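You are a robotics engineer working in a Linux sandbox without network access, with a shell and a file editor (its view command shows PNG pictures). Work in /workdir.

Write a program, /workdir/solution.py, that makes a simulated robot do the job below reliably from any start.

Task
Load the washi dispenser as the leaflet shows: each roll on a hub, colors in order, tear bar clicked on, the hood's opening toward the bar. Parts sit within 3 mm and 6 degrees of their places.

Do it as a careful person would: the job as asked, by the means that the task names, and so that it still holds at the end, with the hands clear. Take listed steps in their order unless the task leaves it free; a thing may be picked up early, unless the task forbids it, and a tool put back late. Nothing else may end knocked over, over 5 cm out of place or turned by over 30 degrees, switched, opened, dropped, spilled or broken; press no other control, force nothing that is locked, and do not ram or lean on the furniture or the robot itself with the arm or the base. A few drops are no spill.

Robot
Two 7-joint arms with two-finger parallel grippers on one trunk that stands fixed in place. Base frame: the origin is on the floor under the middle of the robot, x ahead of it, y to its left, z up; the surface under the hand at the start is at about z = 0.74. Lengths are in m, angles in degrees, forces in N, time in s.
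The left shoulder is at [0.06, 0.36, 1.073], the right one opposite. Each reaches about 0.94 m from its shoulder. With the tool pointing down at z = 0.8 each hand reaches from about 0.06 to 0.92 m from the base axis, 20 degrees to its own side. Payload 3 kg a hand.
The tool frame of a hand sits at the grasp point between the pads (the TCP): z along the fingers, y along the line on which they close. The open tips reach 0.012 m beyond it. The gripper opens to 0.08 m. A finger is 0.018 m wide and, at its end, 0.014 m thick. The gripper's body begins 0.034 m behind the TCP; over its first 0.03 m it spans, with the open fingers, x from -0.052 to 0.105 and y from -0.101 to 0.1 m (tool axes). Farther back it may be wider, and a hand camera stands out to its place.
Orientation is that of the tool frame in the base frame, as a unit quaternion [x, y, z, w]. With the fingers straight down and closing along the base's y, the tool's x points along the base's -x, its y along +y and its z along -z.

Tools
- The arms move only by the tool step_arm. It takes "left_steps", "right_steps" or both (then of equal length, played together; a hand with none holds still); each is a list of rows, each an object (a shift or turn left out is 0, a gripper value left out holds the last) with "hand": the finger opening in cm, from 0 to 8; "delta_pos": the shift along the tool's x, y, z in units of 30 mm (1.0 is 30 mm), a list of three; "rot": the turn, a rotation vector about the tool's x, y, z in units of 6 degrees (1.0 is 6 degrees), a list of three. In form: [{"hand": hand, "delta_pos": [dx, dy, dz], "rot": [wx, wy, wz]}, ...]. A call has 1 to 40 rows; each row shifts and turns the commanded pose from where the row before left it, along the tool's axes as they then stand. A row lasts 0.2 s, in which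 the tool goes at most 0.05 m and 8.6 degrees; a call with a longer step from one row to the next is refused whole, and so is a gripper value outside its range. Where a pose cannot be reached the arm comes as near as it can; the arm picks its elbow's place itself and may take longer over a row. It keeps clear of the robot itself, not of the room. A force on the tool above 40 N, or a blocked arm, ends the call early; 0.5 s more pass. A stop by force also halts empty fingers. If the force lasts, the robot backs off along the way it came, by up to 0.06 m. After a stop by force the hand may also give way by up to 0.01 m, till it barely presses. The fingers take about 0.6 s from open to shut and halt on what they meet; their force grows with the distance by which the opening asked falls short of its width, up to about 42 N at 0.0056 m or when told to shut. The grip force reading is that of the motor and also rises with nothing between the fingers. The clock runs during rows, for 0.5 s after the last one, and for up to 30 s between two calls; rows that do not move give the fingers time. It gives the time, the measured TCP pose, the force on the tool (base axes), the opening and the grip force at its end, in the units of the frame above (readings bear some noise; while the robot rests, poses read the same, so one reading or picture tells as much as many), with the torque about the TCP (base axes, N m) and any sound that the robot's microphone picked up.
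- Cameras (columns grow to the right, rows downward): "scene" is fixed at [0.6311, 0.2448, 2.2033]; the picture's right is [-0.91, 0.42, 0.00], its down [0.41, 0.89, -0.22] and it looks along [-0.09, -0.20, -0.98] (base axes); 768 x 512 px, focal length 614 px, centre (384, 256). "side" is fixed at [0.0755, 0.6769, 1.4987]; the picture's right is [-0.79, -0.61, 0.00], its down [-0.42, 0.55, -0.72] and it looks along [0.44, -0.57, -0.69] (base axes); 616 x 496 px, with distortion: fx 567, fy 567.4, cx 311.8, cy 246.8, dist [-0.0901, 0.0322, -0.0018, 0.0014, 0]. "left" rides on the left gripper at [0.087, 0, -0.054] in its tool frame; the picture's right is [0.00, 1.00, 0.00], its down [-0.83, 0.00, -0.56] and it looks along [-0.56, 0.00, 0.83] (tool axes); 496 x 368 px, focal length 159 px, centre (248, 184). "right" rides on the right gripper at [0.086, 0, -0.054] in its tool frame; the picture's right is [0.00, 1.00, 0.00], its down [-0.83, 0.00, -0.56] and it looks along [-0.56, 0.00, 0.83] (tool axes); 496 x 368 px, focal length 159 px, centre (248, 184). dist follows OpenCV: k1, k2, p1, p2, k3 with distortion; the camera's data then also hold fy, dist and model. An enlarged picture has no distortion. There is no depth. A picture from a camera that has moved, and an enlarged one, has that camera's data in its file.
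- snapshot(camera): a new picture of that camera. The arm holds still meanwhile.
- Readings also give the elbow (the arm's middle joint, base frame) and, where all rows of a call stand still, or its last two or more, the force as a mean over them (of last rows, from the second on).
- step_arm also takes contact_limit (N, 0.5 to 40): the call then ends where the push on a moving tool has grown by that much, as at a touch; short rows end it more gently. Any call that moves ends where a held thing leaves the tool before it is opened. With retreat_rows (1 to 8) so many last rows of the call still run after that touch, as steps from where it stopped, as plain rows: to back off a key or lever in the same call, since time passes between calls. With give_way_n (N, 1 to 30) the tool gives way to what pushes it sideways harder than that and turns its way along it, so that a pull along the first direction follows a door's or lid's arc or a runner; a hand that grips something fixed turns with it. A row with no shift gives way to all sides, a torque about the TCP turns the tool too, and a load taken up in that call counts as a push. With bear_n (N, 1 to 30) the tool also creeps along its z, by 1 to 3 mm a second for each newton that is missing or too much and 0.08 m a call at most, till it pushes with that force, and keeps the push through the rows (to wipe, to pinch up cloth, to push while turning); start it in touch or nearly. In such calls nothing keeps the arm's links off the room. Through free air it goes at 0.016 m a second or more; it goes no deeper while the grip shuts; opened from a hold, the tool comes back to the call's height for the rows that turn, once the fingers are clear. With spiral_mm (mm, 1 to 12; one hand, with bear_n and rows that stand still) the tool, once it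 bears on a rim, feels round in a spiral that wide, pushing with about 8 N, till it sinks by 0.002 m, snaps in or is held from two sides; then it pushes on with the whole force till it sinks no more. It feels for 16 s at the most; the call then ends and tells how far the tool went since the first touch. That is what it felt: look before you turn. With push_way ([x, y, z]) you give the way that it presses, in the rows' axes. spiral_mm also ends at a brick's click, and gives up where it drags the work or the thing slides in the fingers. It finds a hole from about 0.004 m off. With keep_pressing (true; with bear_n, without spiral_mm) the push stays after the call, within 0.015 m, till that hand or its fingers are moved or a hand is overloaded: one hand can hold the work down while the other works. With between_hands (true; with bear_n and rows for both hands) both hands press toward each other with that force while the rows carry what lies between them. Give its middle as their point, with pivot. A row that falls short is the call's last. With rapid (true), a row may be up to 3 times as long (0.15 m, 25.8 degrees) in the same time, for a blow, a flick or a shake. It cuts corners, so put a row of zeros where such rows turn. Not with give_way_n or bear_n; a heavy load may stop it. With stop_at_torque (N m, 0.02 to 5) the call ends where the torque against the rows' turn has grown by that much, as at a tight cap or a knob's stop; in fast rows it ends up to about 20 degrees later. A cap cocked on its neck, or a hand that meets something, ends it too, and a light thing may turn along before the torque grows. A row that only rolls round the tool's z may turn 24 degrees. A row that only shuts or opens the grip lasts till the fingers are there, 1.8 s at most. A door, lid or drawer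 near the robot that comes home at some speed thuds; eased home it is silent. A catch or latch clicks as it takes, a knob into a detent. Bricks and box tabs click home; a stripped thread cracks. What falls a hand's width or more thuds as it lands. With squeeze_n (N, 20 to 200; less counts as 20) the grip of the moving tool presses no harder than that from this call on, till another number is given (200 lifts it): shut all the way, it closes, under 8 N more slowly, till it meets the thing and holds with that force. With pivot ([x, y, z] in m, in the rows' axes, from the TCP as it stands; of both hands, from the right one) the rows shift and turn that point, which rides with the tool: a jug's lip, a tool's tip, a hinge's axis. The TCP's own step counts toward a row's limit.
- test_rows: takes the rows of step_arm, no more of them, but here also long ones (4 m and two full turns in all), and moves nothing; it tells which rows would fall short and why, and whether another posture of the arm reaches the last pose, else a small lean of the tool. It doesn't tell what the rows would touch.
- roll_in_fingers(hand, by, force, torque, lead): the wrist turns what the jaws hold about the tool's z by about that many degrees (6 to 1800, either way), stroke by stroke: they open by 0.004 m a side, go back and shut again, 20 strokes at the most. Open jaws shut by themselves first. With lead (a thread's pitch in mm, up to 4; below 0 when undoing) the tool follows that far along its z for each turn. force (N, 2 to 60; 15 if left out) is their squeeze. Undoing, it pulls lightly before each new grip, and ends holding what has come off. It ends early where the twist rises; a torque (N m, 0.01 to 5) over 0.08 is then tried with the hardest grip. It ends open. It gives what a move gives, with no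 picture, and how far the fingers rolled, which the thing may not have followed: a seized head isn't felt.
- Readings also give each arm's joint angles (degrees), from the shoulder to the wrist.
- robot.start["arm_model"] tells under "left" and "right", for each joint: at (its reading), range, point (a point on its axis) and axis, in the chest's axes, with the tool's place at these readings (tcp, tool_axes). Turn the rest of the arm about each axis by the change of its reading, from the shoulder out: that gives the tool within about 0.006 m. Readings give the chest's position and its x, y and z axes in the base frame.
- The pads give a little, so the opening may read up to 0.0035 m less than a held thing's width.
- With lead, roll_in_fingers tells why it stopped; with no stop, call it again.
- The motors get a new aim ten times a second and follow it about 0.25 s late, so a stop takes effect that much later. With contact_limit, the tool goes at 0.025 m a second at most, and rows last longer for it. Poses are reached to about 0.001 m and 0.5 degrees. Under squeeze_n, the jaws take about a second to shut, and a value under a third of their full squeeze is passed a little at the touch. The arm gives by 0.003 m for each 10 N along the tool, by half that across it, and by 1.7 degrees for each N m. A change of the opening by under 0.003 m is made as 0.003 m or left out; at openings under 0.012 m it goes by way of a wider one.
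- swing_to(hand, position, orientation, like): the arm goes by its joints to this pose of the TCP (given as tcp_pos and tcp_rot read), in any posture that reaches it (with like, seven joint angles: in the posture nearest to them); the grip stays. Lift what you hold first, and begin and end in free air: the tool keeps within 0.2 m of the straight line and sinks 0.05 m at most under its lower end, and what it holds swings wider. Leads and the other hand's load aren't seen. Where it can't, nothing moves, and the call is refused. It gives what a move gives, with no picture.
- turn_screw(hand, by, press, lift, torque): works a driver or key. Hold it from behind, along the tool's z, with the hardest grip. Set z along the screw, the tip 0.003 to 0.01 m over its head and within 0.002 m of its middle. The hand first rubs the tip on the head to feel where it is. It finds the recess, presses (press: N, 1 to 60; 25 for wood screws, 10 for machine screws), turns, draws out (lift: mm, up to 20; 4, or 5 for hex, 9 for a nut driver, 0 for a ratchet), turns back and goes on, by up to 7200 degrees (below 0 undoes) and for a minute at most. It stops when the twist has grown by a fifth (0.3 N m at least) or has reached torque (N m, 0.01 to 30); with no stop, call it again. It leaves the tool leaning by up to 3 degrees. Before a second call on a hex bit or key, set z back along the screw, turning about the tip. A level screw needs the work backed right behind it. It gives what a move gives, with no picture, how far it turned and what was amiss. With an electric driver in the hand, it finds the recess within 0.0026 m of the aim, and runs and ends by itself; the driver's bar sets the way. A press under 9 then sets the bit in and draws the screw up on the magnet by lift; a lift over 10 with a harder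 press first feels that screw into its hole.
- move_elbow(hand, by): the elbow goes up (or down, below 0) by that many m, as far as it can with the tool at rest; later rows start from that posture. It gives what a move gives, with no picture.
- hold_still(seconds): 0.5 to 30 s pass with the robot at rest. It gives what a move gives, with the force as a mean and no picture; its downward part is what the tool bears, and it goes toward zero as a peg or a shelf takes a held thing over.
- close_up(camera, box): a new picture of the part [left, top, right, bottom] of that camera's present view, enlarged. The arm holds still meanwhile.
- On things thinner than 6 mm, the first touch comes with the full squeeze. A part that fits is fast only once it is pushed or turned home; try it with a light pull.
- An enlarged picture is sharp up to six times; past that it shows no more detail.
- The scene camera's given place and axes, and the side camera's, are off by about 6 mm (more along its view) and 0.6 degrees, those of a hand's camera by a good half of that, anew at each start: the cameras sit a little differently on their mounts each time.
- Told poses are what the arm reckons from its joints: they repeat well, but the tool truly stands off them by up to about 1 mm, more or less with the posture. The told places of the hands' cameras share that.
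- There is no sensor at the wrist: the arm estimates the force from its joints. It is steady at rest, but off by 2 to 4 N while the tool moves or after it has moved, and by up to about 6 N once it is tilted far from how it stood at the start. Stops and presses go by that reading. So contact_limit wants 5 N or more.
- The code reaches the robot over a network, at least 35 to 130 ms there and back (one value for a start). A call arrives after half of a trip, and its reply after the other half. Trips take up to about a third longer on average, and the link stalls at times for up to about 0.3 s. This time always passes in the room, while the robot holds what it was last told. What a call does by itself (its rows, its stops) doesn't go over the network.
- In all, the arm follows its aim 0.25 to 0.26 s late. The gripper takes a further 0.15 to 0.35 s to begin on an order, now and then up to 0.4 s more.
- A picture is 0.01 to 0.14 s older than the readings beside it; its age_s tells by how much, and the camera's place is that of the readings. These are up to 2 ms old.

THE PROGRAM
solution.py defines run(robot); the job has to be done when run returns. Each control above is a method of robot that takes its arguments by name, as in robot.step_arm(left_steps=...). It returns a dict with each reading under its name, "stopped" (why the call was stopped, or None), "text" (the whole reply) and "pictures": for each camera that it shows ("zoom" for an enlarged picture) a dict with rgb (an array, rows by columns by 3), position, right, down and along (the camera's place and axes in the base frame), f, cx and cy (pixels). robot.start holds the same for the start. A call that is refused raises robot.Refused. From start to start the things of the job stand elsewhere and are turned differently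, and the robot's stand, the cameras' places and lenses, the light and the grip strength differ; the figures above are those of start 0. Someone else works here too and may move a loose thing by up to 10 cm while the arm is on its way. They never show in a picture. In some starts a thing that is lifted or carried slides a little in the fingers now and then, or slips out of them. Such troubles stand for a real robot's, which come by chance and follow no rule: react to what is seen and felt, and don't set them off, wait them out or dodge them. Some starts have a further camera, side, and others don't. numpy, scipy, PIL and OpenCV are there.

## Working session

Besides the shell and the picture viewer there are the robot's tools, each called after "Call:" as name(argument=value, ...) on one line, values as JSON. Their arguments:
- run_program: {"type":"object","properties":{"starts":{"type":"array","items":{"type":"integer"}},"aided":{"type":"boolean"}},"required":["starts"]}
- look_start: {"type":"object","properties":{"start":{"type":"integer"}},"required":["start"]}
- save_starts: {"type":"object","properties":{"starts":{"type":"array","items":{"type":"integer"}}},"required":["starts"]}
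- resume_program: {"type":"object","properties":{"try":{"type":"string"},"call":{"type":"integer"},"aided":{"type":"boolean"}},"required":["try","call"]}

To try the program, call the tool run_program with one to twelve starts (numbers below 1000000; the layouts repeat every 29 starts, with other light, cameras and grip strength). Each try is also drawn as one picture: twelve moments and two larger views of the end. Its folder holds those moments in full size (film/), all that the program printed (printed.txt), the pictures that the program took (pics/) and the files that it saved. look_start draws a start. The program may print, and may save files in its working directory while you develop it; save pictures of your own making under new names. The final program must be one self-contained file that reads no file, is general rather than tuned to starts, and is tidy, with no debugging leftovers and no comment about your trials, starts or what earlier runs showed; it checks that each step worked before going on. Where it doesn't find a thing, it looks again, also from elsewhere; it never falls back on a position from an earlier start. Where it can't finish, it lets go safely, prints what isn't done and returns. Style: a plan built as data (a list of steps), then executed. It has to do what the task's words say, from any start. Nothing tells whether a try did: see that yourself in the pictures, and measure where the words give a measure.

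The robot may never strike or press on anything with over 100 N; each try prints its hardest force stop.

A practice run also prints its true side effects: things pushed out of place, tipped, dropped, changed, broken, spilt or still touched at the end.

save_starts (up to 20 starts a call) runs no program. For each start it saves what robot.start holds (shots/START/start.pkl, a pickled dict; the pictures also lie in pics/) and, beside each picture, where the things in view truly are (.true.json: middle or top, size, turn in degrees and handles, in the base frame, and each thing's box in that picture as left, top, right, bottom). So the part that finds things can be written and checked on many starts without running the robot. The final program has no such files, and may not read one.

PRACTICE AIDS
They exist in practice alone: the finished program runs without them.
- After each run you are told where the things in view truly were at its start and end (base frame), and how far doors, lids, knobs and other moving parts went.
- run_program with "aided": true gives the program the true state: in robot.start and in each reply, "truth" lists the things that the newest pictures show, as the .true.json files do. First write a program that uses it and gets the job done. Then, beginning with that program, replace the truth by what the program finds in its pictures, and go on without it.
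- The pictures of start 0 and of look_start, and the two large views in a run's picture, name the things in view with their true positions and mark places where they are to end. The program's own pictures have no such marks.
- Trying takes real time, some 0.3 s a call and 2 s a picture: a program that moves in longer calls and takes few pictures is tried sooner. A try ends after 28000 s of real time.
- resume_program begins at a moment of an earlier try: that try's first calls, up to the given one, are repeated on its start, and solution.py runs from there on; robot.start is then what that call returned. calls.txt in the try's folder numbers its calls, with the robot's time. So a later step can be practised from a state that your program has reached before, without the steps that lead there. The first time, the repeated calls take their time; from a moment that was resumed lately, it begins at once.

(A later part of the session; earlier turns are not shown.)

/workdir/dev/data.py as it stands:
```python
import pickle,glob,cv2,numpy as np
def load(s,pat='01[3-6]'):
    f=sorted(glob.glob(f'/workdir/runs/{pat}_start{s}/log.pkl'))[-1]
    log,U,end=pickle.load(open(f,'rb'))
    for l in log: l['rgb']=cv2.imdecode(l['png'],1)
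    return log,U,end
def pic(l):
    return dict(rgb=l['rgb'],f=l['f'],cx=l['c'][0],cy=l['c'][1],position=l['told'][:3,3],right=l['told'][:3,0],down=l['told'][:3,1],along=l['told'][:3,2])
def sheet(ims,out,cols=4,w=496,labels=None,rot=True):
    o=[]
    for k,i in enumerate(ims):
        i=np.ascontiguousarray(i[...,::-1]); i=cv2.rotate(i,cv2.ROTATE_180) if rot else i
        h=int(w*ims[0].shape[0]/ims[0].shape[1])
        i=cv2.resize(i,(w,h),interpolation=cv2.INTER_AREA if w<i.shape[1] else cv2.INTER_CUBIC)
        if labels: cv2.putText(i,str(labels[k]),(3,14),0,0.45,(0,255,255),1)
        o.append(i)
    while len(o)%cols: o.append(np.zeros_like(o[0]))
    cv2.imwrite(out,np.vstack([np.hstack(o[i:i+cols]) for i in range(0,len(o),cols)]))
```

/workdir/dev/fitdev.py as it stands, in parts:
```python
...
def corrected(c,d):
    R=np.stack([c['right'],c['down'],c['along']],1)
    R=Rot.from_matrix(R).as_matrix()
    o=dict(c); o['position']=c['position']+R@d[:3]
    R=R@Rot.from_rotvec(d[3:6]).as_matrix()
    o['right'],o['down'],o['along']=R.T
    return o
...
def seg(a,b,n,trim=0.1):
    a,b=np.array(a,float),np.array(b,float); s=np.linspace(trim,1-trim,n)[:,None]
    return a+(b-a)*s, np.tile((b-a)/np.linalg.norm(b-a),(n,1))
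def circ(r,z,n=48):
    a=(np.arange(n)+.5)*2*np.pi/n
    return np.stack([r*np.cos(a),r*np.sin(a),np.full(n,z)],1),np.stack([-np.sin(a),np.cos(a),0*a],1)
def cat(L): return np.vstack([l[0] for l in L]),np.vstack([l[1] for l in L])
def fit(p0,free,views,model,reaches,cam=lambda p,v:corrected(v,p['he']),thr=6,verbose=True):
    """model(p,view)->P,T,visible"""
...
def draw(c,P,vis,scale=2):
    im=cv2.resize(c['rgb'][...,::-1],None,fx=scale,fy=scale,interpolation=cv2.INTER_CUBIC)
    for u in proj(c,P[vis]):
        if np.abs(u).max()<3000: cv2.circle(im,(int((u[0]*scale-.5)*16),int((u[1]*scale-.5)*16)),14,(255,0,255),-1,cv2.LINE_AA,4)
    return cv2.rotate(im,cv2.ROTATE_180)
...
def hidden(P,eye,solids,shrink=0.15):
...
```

Call:
run_program(starts=[2,3,7,9,15,17,19,21,22,23,24,27], aided=true)

```text
start 2: the program ran to its end; ended at 114 s after 95 calls; force stops 0; side effects: none; picture: runs/014_start2/film.png
truly, at the start (base frame, m): dispenser base middle [0.57, 0.029, 0.773], turned 138.0 degrees; tape hub middle [0.439, -0.354, 0.755], turned 13.0 degrees; wide washi roll middle [0.728, -0.012, 0.757], turned -57.0 degrees; tape hub middle [0.625, -0.208, 0.763], turned -121.0 degrees; wide washi roll middle [0.756, 0.156, 0.755], turned 38.0 degrees; tape hub middle [0.555, -0.266, 0.763], turned 116.0 degrees; wide washi roll middle [0.435, 0.3, 0.753], turned 112.0 degrees; tape hub middle [0.534, -0.134, 0.763], turned 20.0 degrees; wide washi roll middle [0.513, 0.438, 0.755], turned -121.0 degrees; tape hub middle [0.721, -0.177, 0.763], turned 172.0 degrees; wide washi roll middle [0.543, 0.246, 0.757], turned 159.0 degrees; dispenser hood middle [0.66, 0.293, 0.785], turned 81.0 degrees; tear bar middle [0.68, -0.195, 0.763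], turned -90.0 degrees; dispenser board middle [0.6, 0.05, 0.749], turned -90.0 degrees; burnisher middle [0.485, -0.64, 0.752], turned -86.0 degrees
truly, at the end (base frame, m): dispenser base middle [0.57, 0.029, 0.773], turned 138.0 degrees; tape hub middle [0.439, -0.354, 0.755], turned 13.0 degrees; wide washi roll middle [0.728, -0.012, 0.757], turned -57.0 degrees; tape hub middle [0.625, -0.208, 0.763], turned -121.0 degrees; wide washi roll middle [0.756, 0.156, 0.755], turned 38.0 degrees; tape hub middle [0.555, -0.266, 0.763], turned 116.0 degrees; wide washi roll middle [0.435, 0.3, 0.753], turned 112.0 degrees; tape hub middle [0.534, -0.134, 0.763], turned 20.0 degrees; wide washi roll middle [0.513, 0.438, 0.755], turned -121.0 degrees; tape hub middle [0.721, -0.177, 0.763], turned 172.0 degrees; wide washi roll middle [0.543, 0.246, 0.757], turned 159.0 degrees; dispenser hood middle [0.66, 0.293, 0.785], turned 81.0 degrees; tear bar middle [0.68, -0.195, 0.763], turned -90.0 degrees; burnisher middle [0.485, -0.64, 0.752], turned -86.0 degrees; caddy middle [0.635, -0.68, 0.757], turned -90.0 degrees

start 3: the program ran to its end; ended at 101 s after 98 calls; force stops 0; side effects: none; picture: runs/014_start3/film.png
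truly, at the start (base frame, m): dispenser base middle [0.475, -0.162, 0.773], turned -174.0 degrees; tape hub middle [0.617, -0.258, 0.763], turned -174.0 degrees; wide washi roll middle [0.54, 0.112, 0.757], turned -133.0 degrees; tape hub middle [0.533, -0.449, 0.763], turned -141.0 degrees; wide washi roll middle [0.345, 0.082, 0.756], turned -37.0 degrees; tape hub middle [0.439, -0.507, 0.755], turned -131.0 degrees; wide washi roll middle [0.367, -0.027, 0.757], turned -176.0 degrees; tape hub middle [0.317, -0.306, 0.754], turned -88.0 degrees; wide washi roll middle [0.385, 0.232, 0.757], turned 89.0 degrees; tape hub middle [0.442, -0.372, 0.763], turned -151.0 degrees; wide washi roll middle [0.655, 0.104, 0.756], turned -48.0 degrees; dispenser hood middle [0.522, 0.267, 0.785], turned 163.0 degrees; tear bar middle [0.381, -0.492, 0.756], turned -100.0 degrees; dispenser board middle [0.5, -0.1, 0.749], turned -90.0 degrees; dispenser leaflet middle [0.812, -0.114, 0.873], turned -92.0 degrees; burnisher middle [0.385, -0.79, 0.752], turned -86.0 degrees
truly, at the end (base frame, m): dispenser base middle [0.475, -0.162, 0.773], turned -174.0 degrees; tape hub middle [0.617, -0.258, 0.763], turned -174.0 degrees; wide washi roll middle [0.54, 0.112, 0.757], turned -133.0 degrees; tape hub middle [0.533, -0.449, 0.763], turned -141.0 degrees; wide washi roll middle [0.345, 0.082, 0.756], turned -37.0 degrees; tape hub middle [0.439, -0.507, 0.755], turned -131.0 degrees; wide washi roll middle [0.367, -0.027, 0.757], turned -176.0 degrees; tape hub middle [0.317, -0.306, 0.754], turned -88.0 degrees; wide washi roll middle [0.385, 0.232, 0.757], turned 89.0 degrees; tape hub middle [0.442, -0.372, 0.763], turned -151.0 degrees; wide washi roll middle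 [0.655, 0.104, 0.756], turned -48.0 degrees; dispenser hood middle [0.522, 0.267, 0.785], turned 163.0 degrees; tear bar middle [0.381, -0.492, 0.756], turned -100.0 degrees; burnisher middle [0.385, -0.79, 0.752], turned -86.0 degrees; caddy middle [0.535, -0.83, 0.757], turned -90.0 degrees

start 7: the program ran to its end; ended at 116 s after 96 calls; force stops 0; side effects: none; picture: runs/014_start7/film.png
truly, at the start (base frame, m): dispenser base middle [0.56, 0.027, 0.773], turned 130.0 degrees; tape hub middle [0.491, -0.197, 0.763], turned -157.0 degrees; wide washi roll middle [0.705, 0.011, 0.757], turned 25.0 degrees; tape hub middle [0.504, -0.395, 0.755], turned 6.0 degrees; wide washi roll middle [0.517, 0.246, 0.757], turned 11.0 degrees; tape hub middle [0.647, -0.307, 0.763], turned 126.0 degrees; wide washi roll middle [0.548, 0.388, 0.757], turned 97.0 degrees; tape hub middle [0.598, -0.125, 0.763], turned 26.0 degrees; wide washi roll middle [0.604, 0.203, 0.757], turned 161.0 degrees; tape hub middle [0.53, -0.272, 0.763], turned -63.0 degrees; wide washi roll middle [0.458, 0.351, 0.754], turned 116.0 degrees; dispenser hood middle [0.736, 0.335, 0.784], turned -21.0 degrees; tear bar middle [0.698, -0.235, 0.763], turned -90.0 degrees; dispenser board middle [0.62, 0.011, 0.749], turned -90.0 degrees
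truly, at the end (base frame, m): dispenser base middle [0.56, 0.027, 0.773], turned 130.0 degrees; tape hub middle [0.491, -0.197, 0.763], turned -157.0 degrees; wide washi roll middle [0.705, 0.011, 0.757], turned 25.0 degrees; tape hub middle [0.504, -0.395, 0.755], turned 6.0 degrees; wide washi roll middle [0.517, 0.246, 0.757], turned 11.0 degrees; tape hub middle [0.647, -0.307, 0.763], turned 126.0 degrees; wide washi roll middle [0.548, 0.388, 0.757], turned 97.0 degrees; tape hub middle [0.598, -0.125, 0.763], turned 26.0 degrees; wide washi roll middle [0.604, 0.203, 0.757], turned 161.0 degrees; tape hub middle [0.53, -0.272, 0.763], turned -63.0 degrees; wide washi roll middle [0.458, 0.351, 0.754], turned 116.0 degrees; dispenser hood middle [0.736, 0.335, 0.784], turned -21.0 degrees; tear bar middle [0.698, -0.235, 0.763], turned -90.0 degrees; burnisher middle [0.485, -0.69, 0.752], turned -86.0 degrees; caddy middle [0.635, -0.73, 0.757], turned -90.0 degrees

start 9: the program ran to its end; ended at 122 s after 123 calls; force stops 0; side effects: none; picture: runs/014_start9/film.png
truly, at the start (base frame, m): dispenser base middle [0.399, 0.013, 0.773], turned -90.0 degrees; tape hub middle [0.243, -0.273, 0.763], turned -115.0 degrees; wide washi roll middle [0.544, 0.039, 0.755], turned -84.0 degrees; tape hub middle [0.356, -0.32, 0.763], turned 157.0 degrees; wide washi roll middle [0.515, -0.082, 0.757], turned -142.0 degrees; tape hub middle [0.527, -0.27, 0.763], turned -156.0 degrees; wide washi roll middle [0.4, 0.306, 0.757], turned -52.0 degrees; tape hub middle [0.251, 0.004, 0.763], turned 80.0 degrees; wide washi roll middle [0.281, 0.086, 0.757], turned -138.0 degrees; tape hub middle [0.312, -0.257, 0.763], turned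 146.0 degrees; wide washi roll middle [0.253, 0.346, 0.757], turned 75.0 degrees; dispenser hood middle [0.437, 0.188, 0.785], turned -7.0 degrees; tear bar middle [0.468, -0.232, 0.763], turned -90.0 degrees; dispenser leaflet middle [0.698, 0.019, 0.873], turned -91.0 degrees; dispenser board middle [0.387, 0.013, 0.749], turned -90.0 degrees
truly, at the end (base frame, m): dispenser base middle [0.399, 0.013, 0.773], turned -90.0 degrees; tape hub middle [0.243, -0.273, 0.763], turned -115.0 degrees; wide washi roll middle [0.544, 0.039, 0.755], turned -84.0 degrees; tape hub middle [0.356, -0.32, 0.763], turned 157.0 degrees; wide washi roll middle [0.515, -0.082, 0.757], turned -142.0 degrees; tape hub middle [0.527, -0.27, 0.763], turned -156.0 degrees; wide washi roll middle [0.4, 0.306, 0.757], turned -52.0 degrees; tape hub middle [0.251, 0.004, 0.763], turned 80.0 degrees; wide washi roll middle [0.281, 0.086, 0.757], turned -138.0 degrees; tape hub middle [0.312, -0.257, 0.763], turned 146.0 degrees; wide washi roll middle [0.253, 0.346, 0.757], turned 75.0 degrees; dispenser hood middle [0.437, 0.188, 0.785], turned -7.0 degrees; tear bar middle [0.468, -0.232, 0.763], turned -90.0 degrees; burnisher middle [0.285, -0.69, 0.752], turned -86.0 degrees; caddy middle [0.435, -0.73, 0.757], turned -90.0 degrees

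start 15: the program ran to its end; ended at 111 s after 95 calls; force stops 0; side effects: none; picture: runs/014_start15/film.png
truly, at the start (base frame, m): dispenser base middle [0.536, 0.165, 0.773], turned 165.0 degrees; tape hub middle [0.619, -0.01, 0.763], turned -10.0 degrees; wide washi roll middle [0.382, 0.094, 0.757], turned -88.0 degrees; tape hub middle [0.376, -0.138, 0.763], turned -55.0 degrees; wide washi roll middle [0.343, 0.023, 0.755], turned 130.0 degrees; tape hub middle [0.363, -0.311, 0.755], turned -19.0 degrees; wide washi roll middle [0.338, 0.388, 0.754], turned 10.0 degrees; tape hub middle [0.518, -0.009, 0.763], turned 3.0 degrees; wide washi roll middle [0.339, 0.235, 0.754], turned 76.0 degrees; tape hub middle [0.566, -0.163, 0.763], turned 112.0 degrees; wide washi roll middle [0.434, 0.487, 0.755], turned -136.0 degrees; dispenser hood middle [0.592, 0.413, 0.785], turned -130.0 degrees; tear bar middle [0.5, -0.267, 0.755], turned -7.0 degrees; dispenser board middle [0.5, 0.1, 0.749], turned -90.0 degrees; dispenser leaflet middle [0.812, 0.016, 0.873], turned -102.0 degrees
truly, at the end (base frame, m): dispenser base middle [0.536, 0.165, 0.773], turned 165.0 degrees; tape hub middle [0.619, -0.01, 0.763], turned -10.0 degrees; wide washi roll middle [0.382, 0.094, 0.757], turned -88.0 degrees; tape hub middle [0.376, -0.138, 0.763], turned -55.0 degrees; wide washi roll middle [0.343, 0.023, 0.755], turned 130.0 degrees; tape hub middle [0.363, -0.311, 0.755], turned -19.0 degrees; wide washi roll middle [0.338, 0.388, 0.754], turned 10.0 degrees; tape hub middle [0.518, -0.009, 0.763], turned 3.0 degrees; wide washi roll middle [0.339, 0.235, 0.754], turned 76.0 degrees; tape hub middle [0.566, -0.163, 0.763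], turned 112.0 degrees; wide washi roll middle [0.434, 0.487, 0.755], turned -136.0 degrees; dispenser hood middle [0.592, 0.413, 0.785], turned -130.0 degrees; tear bar middle [0.5, -0.267, 0.755], turned -7.0 degrees; burnisher middle [0.385, -0.59, 0.752], turned -86.0 degrees; caddy middle [0.535, -0.63, 0.757], turned -90.0 degrees

start 17: the program ran to its end; ended at 114 s after 95 calls; force stops 0; side effects: none; picture: runs/014_start17/film.png
truly, at the start (base frame, m): dispenser base middle [0.645, -0.02, 0.773], turned 77.0 degrees; tape hub middle [0.471, -0.141, 0.763], turned 174.0 degrees; wide washi roll middle [0.452, 0.386, 0.754], turned 97.0 degrees; tape hub middle [0.522, -0.27, 0.763], turned 86.0 degrees; wide washi roll middle [0.477, -0.016, 0.757], turned -6.0 degrees; tape hub middle [0.549, -0.365, 0.763], turned -103.0 degrees; wide washi roll middle [0.579, 0.167, 0.757], turned 73.0 degrees; tape hub middle [0.769, -0.17, 0.754], turned 16.0 degrees; wide washi roll middle [0.535, 0.251, 0.757], turned -96.0 degrees; tape hub middle [0.469, -0.335, 0.763], turned -16.0 degrees; wide washi roll middle [0.635, 0.298, 0.757], turned -12.0 degrees; dispenser hood middle [0.742, 0.253, 0.785], turned -80.0 degrees; tear bar middle [0.663, -0.266, 0.755], turned 29.0 degrees; dispenser board middle [0.6, 0.0, 0.749], turned -90.0 degrees; burnisher middle [0.485, -0.69, 0.752], turned -86.0 degrees
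truly, at the end (base frame, m): dispenser base middle [0.645, -0.02, 0.773], turned 77.0 degrees; tape hub middle [0.471, -0.141, 0.763], turned 174.0 degrees; wide washi roll middle [0.452, 0.386, 0.754], turned 97.0 degrees; tape hub middle [0.522, -0.27, 0.763], turned 86.0 degrees; wide washi roll middle [0.477, -0.016, 0.757], turned -6.0 degrees; tape hub middle [0.549, -0.365, 0.763], turned -103.0 degrees; wide washi roll middle [0.579, 0.167, 0.757], turned 73.0 degrees; tape hub middle [0.769, -0.17, 0.754], turned 16.0 degrees; wide washi roll middle [0.535, 0.251, 0.757], turned -96.0 degrees; tape hub middle [0.469, -0.335, 0.763], turned -16.0 degrees; wide washi roll middle [0.635, 0.298, 0.757], turned -12.0 degrees; dispenser hood middle [0.742, 0.253, 0.785], turned -80.0 degrees; tear bar middle [0.663, -0.266, 0.755], turned 29.0 degrees; burnisher middle [0.485, -0.69, 0.752], turned -86.0 degrees

start 19: the program ran to its end; ended at 87 s after 83 calls; force stops 0; side effects: none; picture: runs/014_start19/film.png
truly, at the start (base frame, m): dispenser base middle [0.669, -0.159, 0.773], turned 21.0 degrees; tape hub middle [0.83, -0.323, 0.763], turned -178.0 degrees; wide washi roll middle [0.859, 0.031, 0.754], turned 126.0 degrees; tape hub middle [0.704, -0.404, 0.763], turned -28.0 degrees; wide washi roll middle [0.642, 0.128, 0.757], turned -50.0 degrees; tape hub middle [0.66, -0.462, 0.763], turned -163.0 degrees; wide washi roll middle [0.534, 0.182, 0.753], turned 36.0 degrees; tape hub middle [0.56, -0.015, 0.763], turned 173.0 degrees; wide washi roll middle [0.597, 0.269, 0.757], turned 141.0 degrees; tape hub middle [0.573, -0.438, 0.763], turned -137.0 degrees; wide washi roll middle [0.758, 0.044, 0.757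], turned -42.0 degrees; dispenser hood middle [0.845, 0.208, 0.783], turned -21.0 degrees; tear bar middle [0.786, -0.445, 0.758], turned -58.0 degrees; dispenser board middle [0.7, -0.1, 0.749], turned -90.0 degrees
truly, at the end (base frame, m): dispenser base middle [0.669, -0.159, 0.773], turned 21.0 degrees; tape hub middle [0.83, -0.323, 0.763], turned -178.0 degrees; wide washi roll middle [0.859, 0.031, 0.754], turned 126.0 degrees; tape hub middle [0.704, -0.404, 0.763], turned -28.0 degrees; wide washi roll middle [0.642, 0.128, 0.757], turned -50.0 degrees; tape hub middle [0.66, -0.462, 0.763], turned -163.0 degrees; wide washi roll middle [0.534, 0.182, 0.753], turned 36.0 degrees; tape hub middle [0.56, -0.015, 0.763], turned 173.0 degrees; wide washi roll middle [0.597, 0.269, 0.757], turned 141.0 degrees; tape hub middle [0.573, -0.438, 0.763], turned -137.0 degrees; wide washi roll middle [0.758, 0.044, 0.757], turned -42.0 degrees; dispenser hood middle [0.845, 0.208, 0.783], turned -21.0 degrees; tear bar middle [0.786, -0.445, 0.758], turned -58.0 degrees; burnisher middle [0.585, -0.79, 0.752], turned -86.0 degrees
skip left -75 10 inf
skip left 75 10 inf
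skip left -150 0 inf
no hover roll [0.859, 0.031, 0.754]

start 21: the program ran to its end; ended at 102 s after 95 calls; force stops 0; side effects: none; picture: runs/014_start21/film.png
truly, at the start (base frame, m): dispenser base middle [0.414, 0.053, 0.773], turned 170.0 degrees; tape hub middle [0.405, -0.043, 0.763], turned -76.0 degrees; wide washi roll middle [0.619, 0.049, 0.757], turned -148.0 degrees; tape hub middle [0.531, -0.216, 0.763], turned -46.0 degrees; wide washi roll middle [0.343, 0.367, 0.755], turned 103.0 degrees; tape hub middle [0.417, -0.36, 0.754], turned 72.0 degrees; wide washi roll middle [0.414, 0.316, 0.757], turned 79.0 degrees; tape hub middle [0.624, -0.12, 0.763], turned -91.0 degrees; wide washi roll middle [0.472, 0.401, 0.757], turned 28.0 degrees; tape hub middle [0.481, -0.287, 0.763], turned -106.0 degrees; wide washi roll middle [0.407, 0.239, 0.757], turned -143.0 degrees; dispenser hood middle [0.661, 0.312, 0.784], turned -87.0 degrees; tear bar middle [0.635, -0.249, 0.755], turned 64.0 degrees; dispenser leaflet middle [0.8, 0.05, 0.873], turned -90.0 degrees; dispenser board middle [0.5, 0.05, 0.749], turned -90.0 degrees
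truly, at the end (base frame, m): dispenser base middle [0.414, 0.053, 0.773], turned 170.0 degrees; tape hub middle [0.405, -0.043, 0.763], turned -76.0 degrees; wide washi roll middle [0.619, 0.049, 0.757], turned -148.0 degrees; tape hub middle [0.531, -0.216, 0.763], turned -46.0 degrees; wide washi roll middle [0.343, 0.367, 0.755], turned 103.0 degrees; tape hub middle [0.417, -0.36, 0.754], turned 72.0 degrees; wide washi roll middle [0.414, 0.316, 0.757], turned 79.0 degrees; tape hub middle [0.624, -0.12, 0.763], turned -91.0 degrees; wide washi roll middle [0.472, 0.401, 0.757], turned 28.0 degrees; tape hub middle [0.481, -0.287, 0.763], turned -106.0 degrees; wide washi roll middle [0.407, 0.239, 0.757], turned -143.0 degrees; dispenser hood middle [0.661, 0.312, 0.784], turned -87.0 degrees; tear bar middle [0.635, -0.249, 0.755], turned 64.0 degrees; burnisher middle [0.385, -0.64, 0.752], turned -86.0 degrees; caddy middle [0.535, -0.68, 0.757], turned -90.0 degrees

start 22: the program ran to its end; ended at 118 s after 95 calls; force stops 0; side effects: none; picture: runs/014_start22/film.png
truly, at the start (base frame, m): dispenser base middle [0.709, 0.01, 0.773], turned 27.0 degrees; tape hub middle [0.568, -0.017, 0.763], turned -10.0 degrees; wide washi roll middle [0.657, 0.327, 0.757], turned 94.0 degrees; tape hub middle [0.639, -0.363, 0.755], turned 177.0 degrees; wide washi roll middle [0.604, 0.179, 0.757], turned -134.0 degrees; tape hub middle [0.581, -0.316, 0.763], turned 162.0 degrees; wide washi roll middle [0.562, 0.085, 0.757], turned 178.0 degrees; tape hub middle [0.524, -0.222, 0.755], turned -73.0 degrees; wide washi roll middle [0.762, 0.212, 0.757], turned 110.0 degrees; tape hub middle [0.699, -0.324, 0.763], turned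 -135.0 degrees; wide washi roll middle [0.543, 0.418, 0.755], turned 71.0 degrees; dispenser hood middle [0.794, 0.37, 0.785], turned -47.0 degrees; tear bar middle [0.724, -0.233, 0.762], turned 15.0 degrees; dispenser board middle [0.7, 0.05, 0.749], turned -90.0 degrees; burnisher middle [0.585, -0.64, 0.752], turned -86.0 degrees
truly, at the end (base frame, m): dispenser base middle [0.709, 0.01, 0.773], turned 27.0 degrees; tape hub middle [0.568, -0.017, 0.763], turned -10.0 degrees; wide washi roll middle [0.657, 0.327, 0.757], turned 94.0 degrees; tape hub middle [0.639, -0.363, 0.755], turned 177.0 degrees; wide washi roll middle [0.604, 0.179, 0.757], turned -134.0 degrees; tape hub middle [0.581, -0.316, 0.763], turned 162.0 degrees; wide washi roll middle [0.562, 0.085, 0.757], turned 178.0 degrees; tape hub middle [0.524, -0.222, 0.755], turned -73.0 degrees; wide washi roll middle [0.762, 0.212, 0.757], turned 110.0 degrees; tape hub middle [0.699, -0.324, 0.763], turned -135.0 degrees; wide washi roll middle [0.543, 0.418, 0.755], turned 71.0 degrees; dispenser hood middle [0.794, 0.37, 0.785], turned -47.0 degrees; tear bar middle [0.724, -0.233, 0.762], turned 15.0 degrees; burnisher middle [0.585, -0.64, 0.752], turned -86.0 degrees

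start 23: the program ran to its end; ended at 139 s after 97 calls; force stops 0; side effects: none; picture: runs/014_start23/film.png
truly, at the start (base frame, m): dispenser base middle [0.675, -0.08, 0.773], turned -103.0 degrees; tape hub middle [0.556, -0.169, 0.764], turned 45.0 degrees; wide washi roll middle [0.651, 0.229, 0.757], turned -18.0 degrees; tape hub middle [0.701, -0.394, 0.763], turned 90.0 degrees; wide washi roll middle [0.494, -0.117, 0.754], turned -37.0 degrees; tape hub middle [0.512, -0.348, 0.763], turned 109.0 degrees; wide washi roll middle [0.624, 0.344, 0.755], turned -135.0 degrees; tape hub middle [0.774, -0.238, 0.763], turned -20.0 degrees; wide washi roll middle [0.515, 0.126, 0.757], turned 140.0 degrees; tape hub middle [0.591, -0.276, 0.763], turned 146.0 degrees; wide washi roll middle [0.5, 0.317, 0.754], turned 153.0 degrees; dispenser hood middle [0.801, 0.262, 0.783], turned -152.0 degrees; tear bar middle [0.795, -0.364, 0.755], turned -49.0 degrees; dispenser board middle [0.657, -0.044, 0.749], turned -91.0 degrees
truly, at the end (base frame, m): dispenser base middle [0.675, -0.08, 0.773], turned -103.0 degrees; tape hub middle [0.556, -0.169, 0.764], turned 45.0 degrees; wide washi roll middle [0.651, 0.229, 0.757], turned -18.0 degrees; tape hub middle [0.701, -0.394, 0.763], turned 90.0 degrees; wide washi roll middle [0.494, -0.117, 0.754], turned -37.0 degrees; tape hub middle [0.512, -0.348, 0.763], turned 109.0 degrees; wide washi roll middle [0.624, 0.344, 0.755], turned -135.0 degrees; tape hub middle [0.774, -0.238, 0.763], turned -20.0 degrees; wide washi roll middle [0.515, 0.126, 0.757], turned 140.0 degrees; tape hub middle [0.591, -0.276, 0.763], turned 146.0 degrees; wide washi roll middle [0.5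, 0.317, 0.754], turned 153.0 degrees; dispenser hood middle [0.801, 0.262, 0.783], turned -152.0 degrees; tear bar middle [0.795, -0.364, 0.755], turned -49.0 degrees; burnisher middle [0.535, -0.74, 0.752], turned -86.0 degrees

start 24: the program ran to its end; ended at 101 s after 93 calls; force stops 0; side effects: none; picture: runs/014_start24/film.png
truly, at the start (base frame, m): dispenser base middle [0.595, 0.036, 0.773], turned 173.0 degrees; tape hub middle [0.827, -0.1, 0.755], turned 85.0 degrees; wide washi roll middle [0.781, 0.054, 0.757], turned 138.0 degrees; tape hub middle [0.713, -0.14, 0.763], turned -44.0 degrees; wide washi roll middle [0.511, 0.229, 0.757], turned -126.0 degrees; tape hub middle [0.558, -0.182, 0.763], turned -93.0 degrees; wide washi roll middle [0.548, 0.47, 0.757], turned -121.0 degrees; tape hub middle [0.832, -0.011, 0.755], turned 50.0 degrees; wide washi roll middle [0.487, 0.392, 0.754], turned -68.0 degrees; tape hub middle [0.611, -0.273, 0.763], turned -27.0 degrees; wide washi roll middle [0.71, 0.147, 0.757], turned 152.0 degrees; dispenser hood middle [0.728, 0.37, 0.785], turned -71.0 degrees; tear bar middle [0.748, -0.241, 0.755], turned 44.0 degrees; dispenser board middle [0.65, 0.1, 0.749], turned -90.0 degrees; dispenser leaflet middle [0.951, 0.093, 0.873], turned -91.0 degrees
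truly, at the end (base frame, m): dispenser base middle [0.595, 0.036, 0.773], turned 173.0 degrees; tape hub middle [0.827, -0.1, 0.755], turned 85.0 degrees; wide washi roll middle [0.781, 0.054, 0.757], turned 138.0 degrees; tape hub middle [0.713, -0.14, 0.763], turned -44.0 degrees; wide washi roll middle [0.511, 0.229, 0.757], turned -126.0 degrees; tape hub middle [0.558, -0.182, 0.763], turned -93.0 degrees; wide washi roll middle [0.548, 0.47, 0.757], turned -121.0 degrees; tape hub middle [0.832, -0.011, 0.755], turned 50.0 degrees; wide washi roll middle [0.487, 0.392, 0.754], turned -68.0 degrees; tape hub middle [0.611, -0.273, 0.763], turned -27.0 degrees; wide washi roll middle [0.71, 0.147, 0.757], turned 152.0 degrees; dispenser hood middle [0.728, 0.37, 0.785], turned -71.0 degrees; tear bar middle [0.748, -0.241, 0.755], turned 44.0 degrees; burnisher middle [0.535, -0.59, 0.752], turned -86.0 degrees
no hover hub [0.832, -0.011, 0.755]

start 27: the program ran to its end; ended at 120 s after 96 calls; force stops 0; side effects: none; picture: runs/014_start27/film.png
truly, at the start (base frame, m): dispenser base middle [0.612, 0.05, 0.773], turned -90.0 degrees; tape hub middle [0.778, -0.141, 0.755], turned -92.0 degrees; wide washi roll middle [0.49, 0.406, 0.757], turned -86.0 degrees; tape hub middle [0.562, -0.291, 0.763], turned 12.0 degrees; wide washi roll middle [0.516, 0.321, 0.757], turned -150.0 degrees; tape hub middle [0.483, -0.361, 0.755], turned 13.0 degrees; wide washi roll middle [0.641, 0.211, 0.757], turned 141.0 degrees; tape hub middle [0.481, -0.033, 0.763], turned 31.0 degrees; wide washi roll middle [0.469, 0.085, 0.757], turned 9.0 degrees; tape hub middle [0.462, -0.188, 0.763], turned -31.0 degrees; wide washi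 roll middle [0.714, 0.124, 0.757], turned 32.0 degrees; dispenser hood middle [0.754, 0.365, 0.783], turned -163.0 degrees; tear bar middle [0.648, -0.22, 0.762], turned -62.0 degrees; dispenser board middle [0.6, 0.05, 0.749], turned -90.0 degrees; burnisher middle [0.485, -0.64, 0.752], turned -86.0 degrees
truly, at the end (base frame, m): dispenser base middle [0.612, 0.05, 0.773], turned -90.0 degrees; tape hub middle [0.778, -0.141, 0.755], turned -92.0 degrees; wide washi roll middle [0.49, 0.406, 0.757], turned -86.0 degrees; tape hub middle [0.562, -0.291, 0.763], turned 12.0 degrees; wide washi roll middle [0.516, 0.321, 0.757], turned -150.0 degrees; tape hub middle [0.483, -0.361, 0.755], turned 13.0 degrees; wide washi roll middle [0.641, 0.211, 0.757], turned 141.0 degrees; tape hub middle [0.481, -0.033, 0.763], turned 31.0 degrees; wide washi roll middle [0.469, 0.085, 0.757], turned 9.0 degrees; tape hub middle [0.462, -0.188, 0.763], turned -31.0 degrees; wide washi roll middle [0.714, 0.124, 0.757], turned 32.0 degrees; dispenser hood middle [0.754, 0.365, 0.783], turned -163.0 degrees; tear bar middle [0.648, -0.22, 0.762], turned -62.0 degrees; burnisher middle [0.485, -0.64, 0.752], turned -86.0 degrees; caddy middle [0.635, -0.68, 0.757], turned -90.0 degrees
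```

```bash
cd /workdir; python3 - <<'E'
import sys; sys.path.insert(0,'dev')
from data import *
ims=[];lab=[]
for s in [2,3,7,9,15,17,19,21,22,23,24,27]:
    log,U,e=load(s)
    for l in log:
        if l['tag'][0]=='station': ims.append(l['rgb']); lab.append(s)
sheet(ims,'/tmp/m2.png',4,450,lab)
E
```

```text
(no output)
```

View /tmp/m2.png

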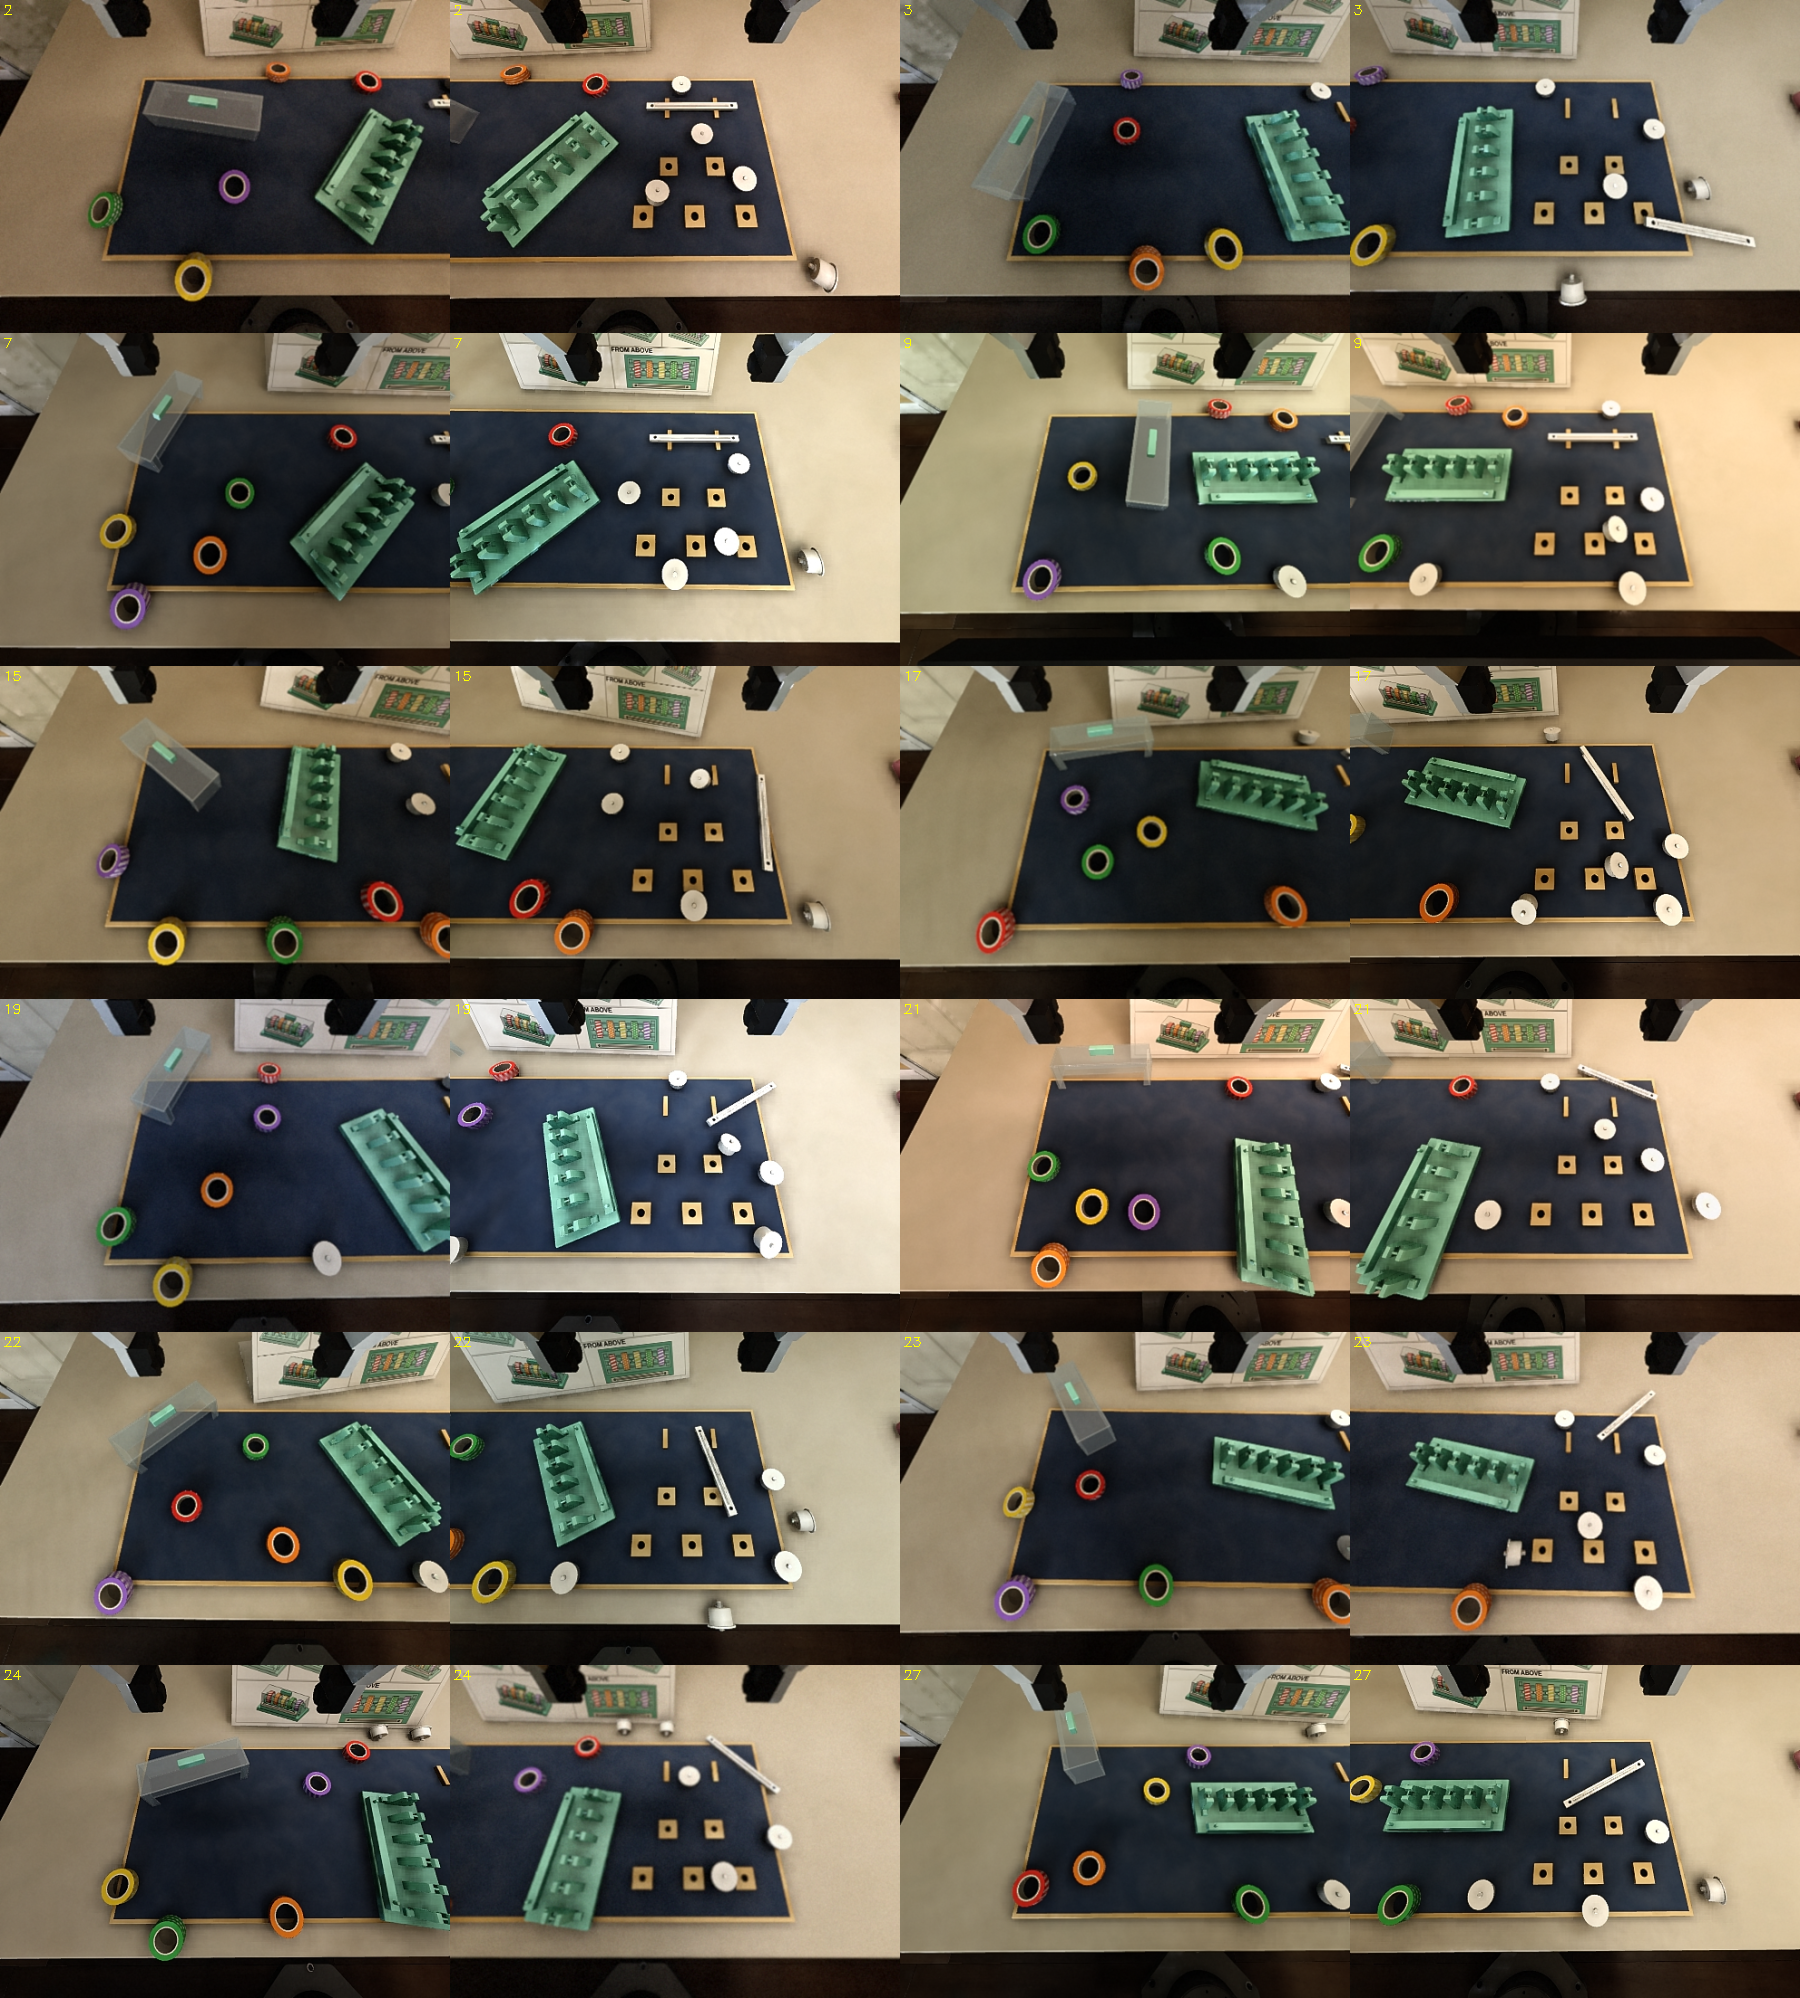

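```bash
cd /workdir; cat > /tmp/hubfit.py <<'E'
import sys; sys.path.insert(0,'/workdir/dev')
from fitdev import *
log=pickle.load(open('runs/012_start4/log.pkl','rb'))
views=[l[4] for l in log if l[0][0]=='hub']
he=np.array([-1.35,2.94,3.47,-1.48,4.27,-4.53])/1000
def ring(r,z,n=32):
    a=np.arange(n)*2*np.pi/n; return np.stack([r*np.cos(a),r*np.sin(a),np.full(n,z)],1)
def model(p,c,vis):
    rf,zt,zb,rb,zc,re,ze,rp,zp,rq,zq=p['d']*1000
    eye=(c['position']-p['b'])*1000
    L=[circ(rf,zt),circ(rf,zb),circ(rb,zc),circ(re,ze),circ(rp,zp,16),circ(rq,zq,16),circ(rp,zt,16)]
    d=np.hypot(*eye[:2]); a0=np.arctan2(eye[1],eye[0])
    for r,z0,z1 in((rb,zc,zb),(rp,zt,zp)):
        for s in(-1,1):
            a=a0+s*np.arccos(min(r/d,1)); u=np.array([np.cos(a),np.sin(a),0])*r
            L.append(seg(u+[0,0,z0],u+[0,0,z1],10))
    P,T=cat(L); v=None
    if vis:
        v=~hidden(P,eye,[np.vstack([ring(rf,zt),ring(rf,zb)]),np.vstack([ring(rb,zb),ring(rb,zc),ring(re,ze)]),np.vstack([ring(rp,zt),ring(rp,zp),ring(rq,zq)])],0.05)
    return P/1000+p['b'],T,v
p=dict(he=he,b=[0.5995,0.158,0.7495],d=np.array([17.5,24,22.5,14.5,8.5,13,6.5,3,28.4,2.4,29])/1000)
p=fit(p,['b'],views,model,[14,8,4],thr=3)
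p=fit(p,['b','d'],views,model,[6,4,3,2],thr=3)
print(p['b'],'rf,zt,zb,rb,zc,re,ze,rp,zp,rq,zq',p['d']*1000)
ims=[]
for v in views:
    c=corrected(v,he); P,T,vis=model(p,c,True); ims.append(draw(c,P,vis,2)[100:650,200:800])
cv2.imwrite('/tmp/m2.png',np.vstack([np.hstack([ims[1],ims[2],ims[4]])]))
E
python3 /tmp/hubfit.py
```

```text
reach 14 n 1237 med 2.4075533988101285
reach 8 n 1185 med 1.695928713103377
reach 4 n 1059 med 1.062526905577456
reach 6 n 1122 med 0.6967461877706904
reach 4 n 1057 med 0.5001277855738756
reach 3 n 1015 med 0.4219569841154408
reach 2 n 949 med 0.32385374317480475
[0.6004 0.1584 0.7495] rf,zt,zb,rb,zc,re,ze,rp,zp,rq,zq [17.2445 24.5485 23.0296 14.3348  7.498  12.7414  6.5463  2.8987 28.15    2.1023 28.9781]
```

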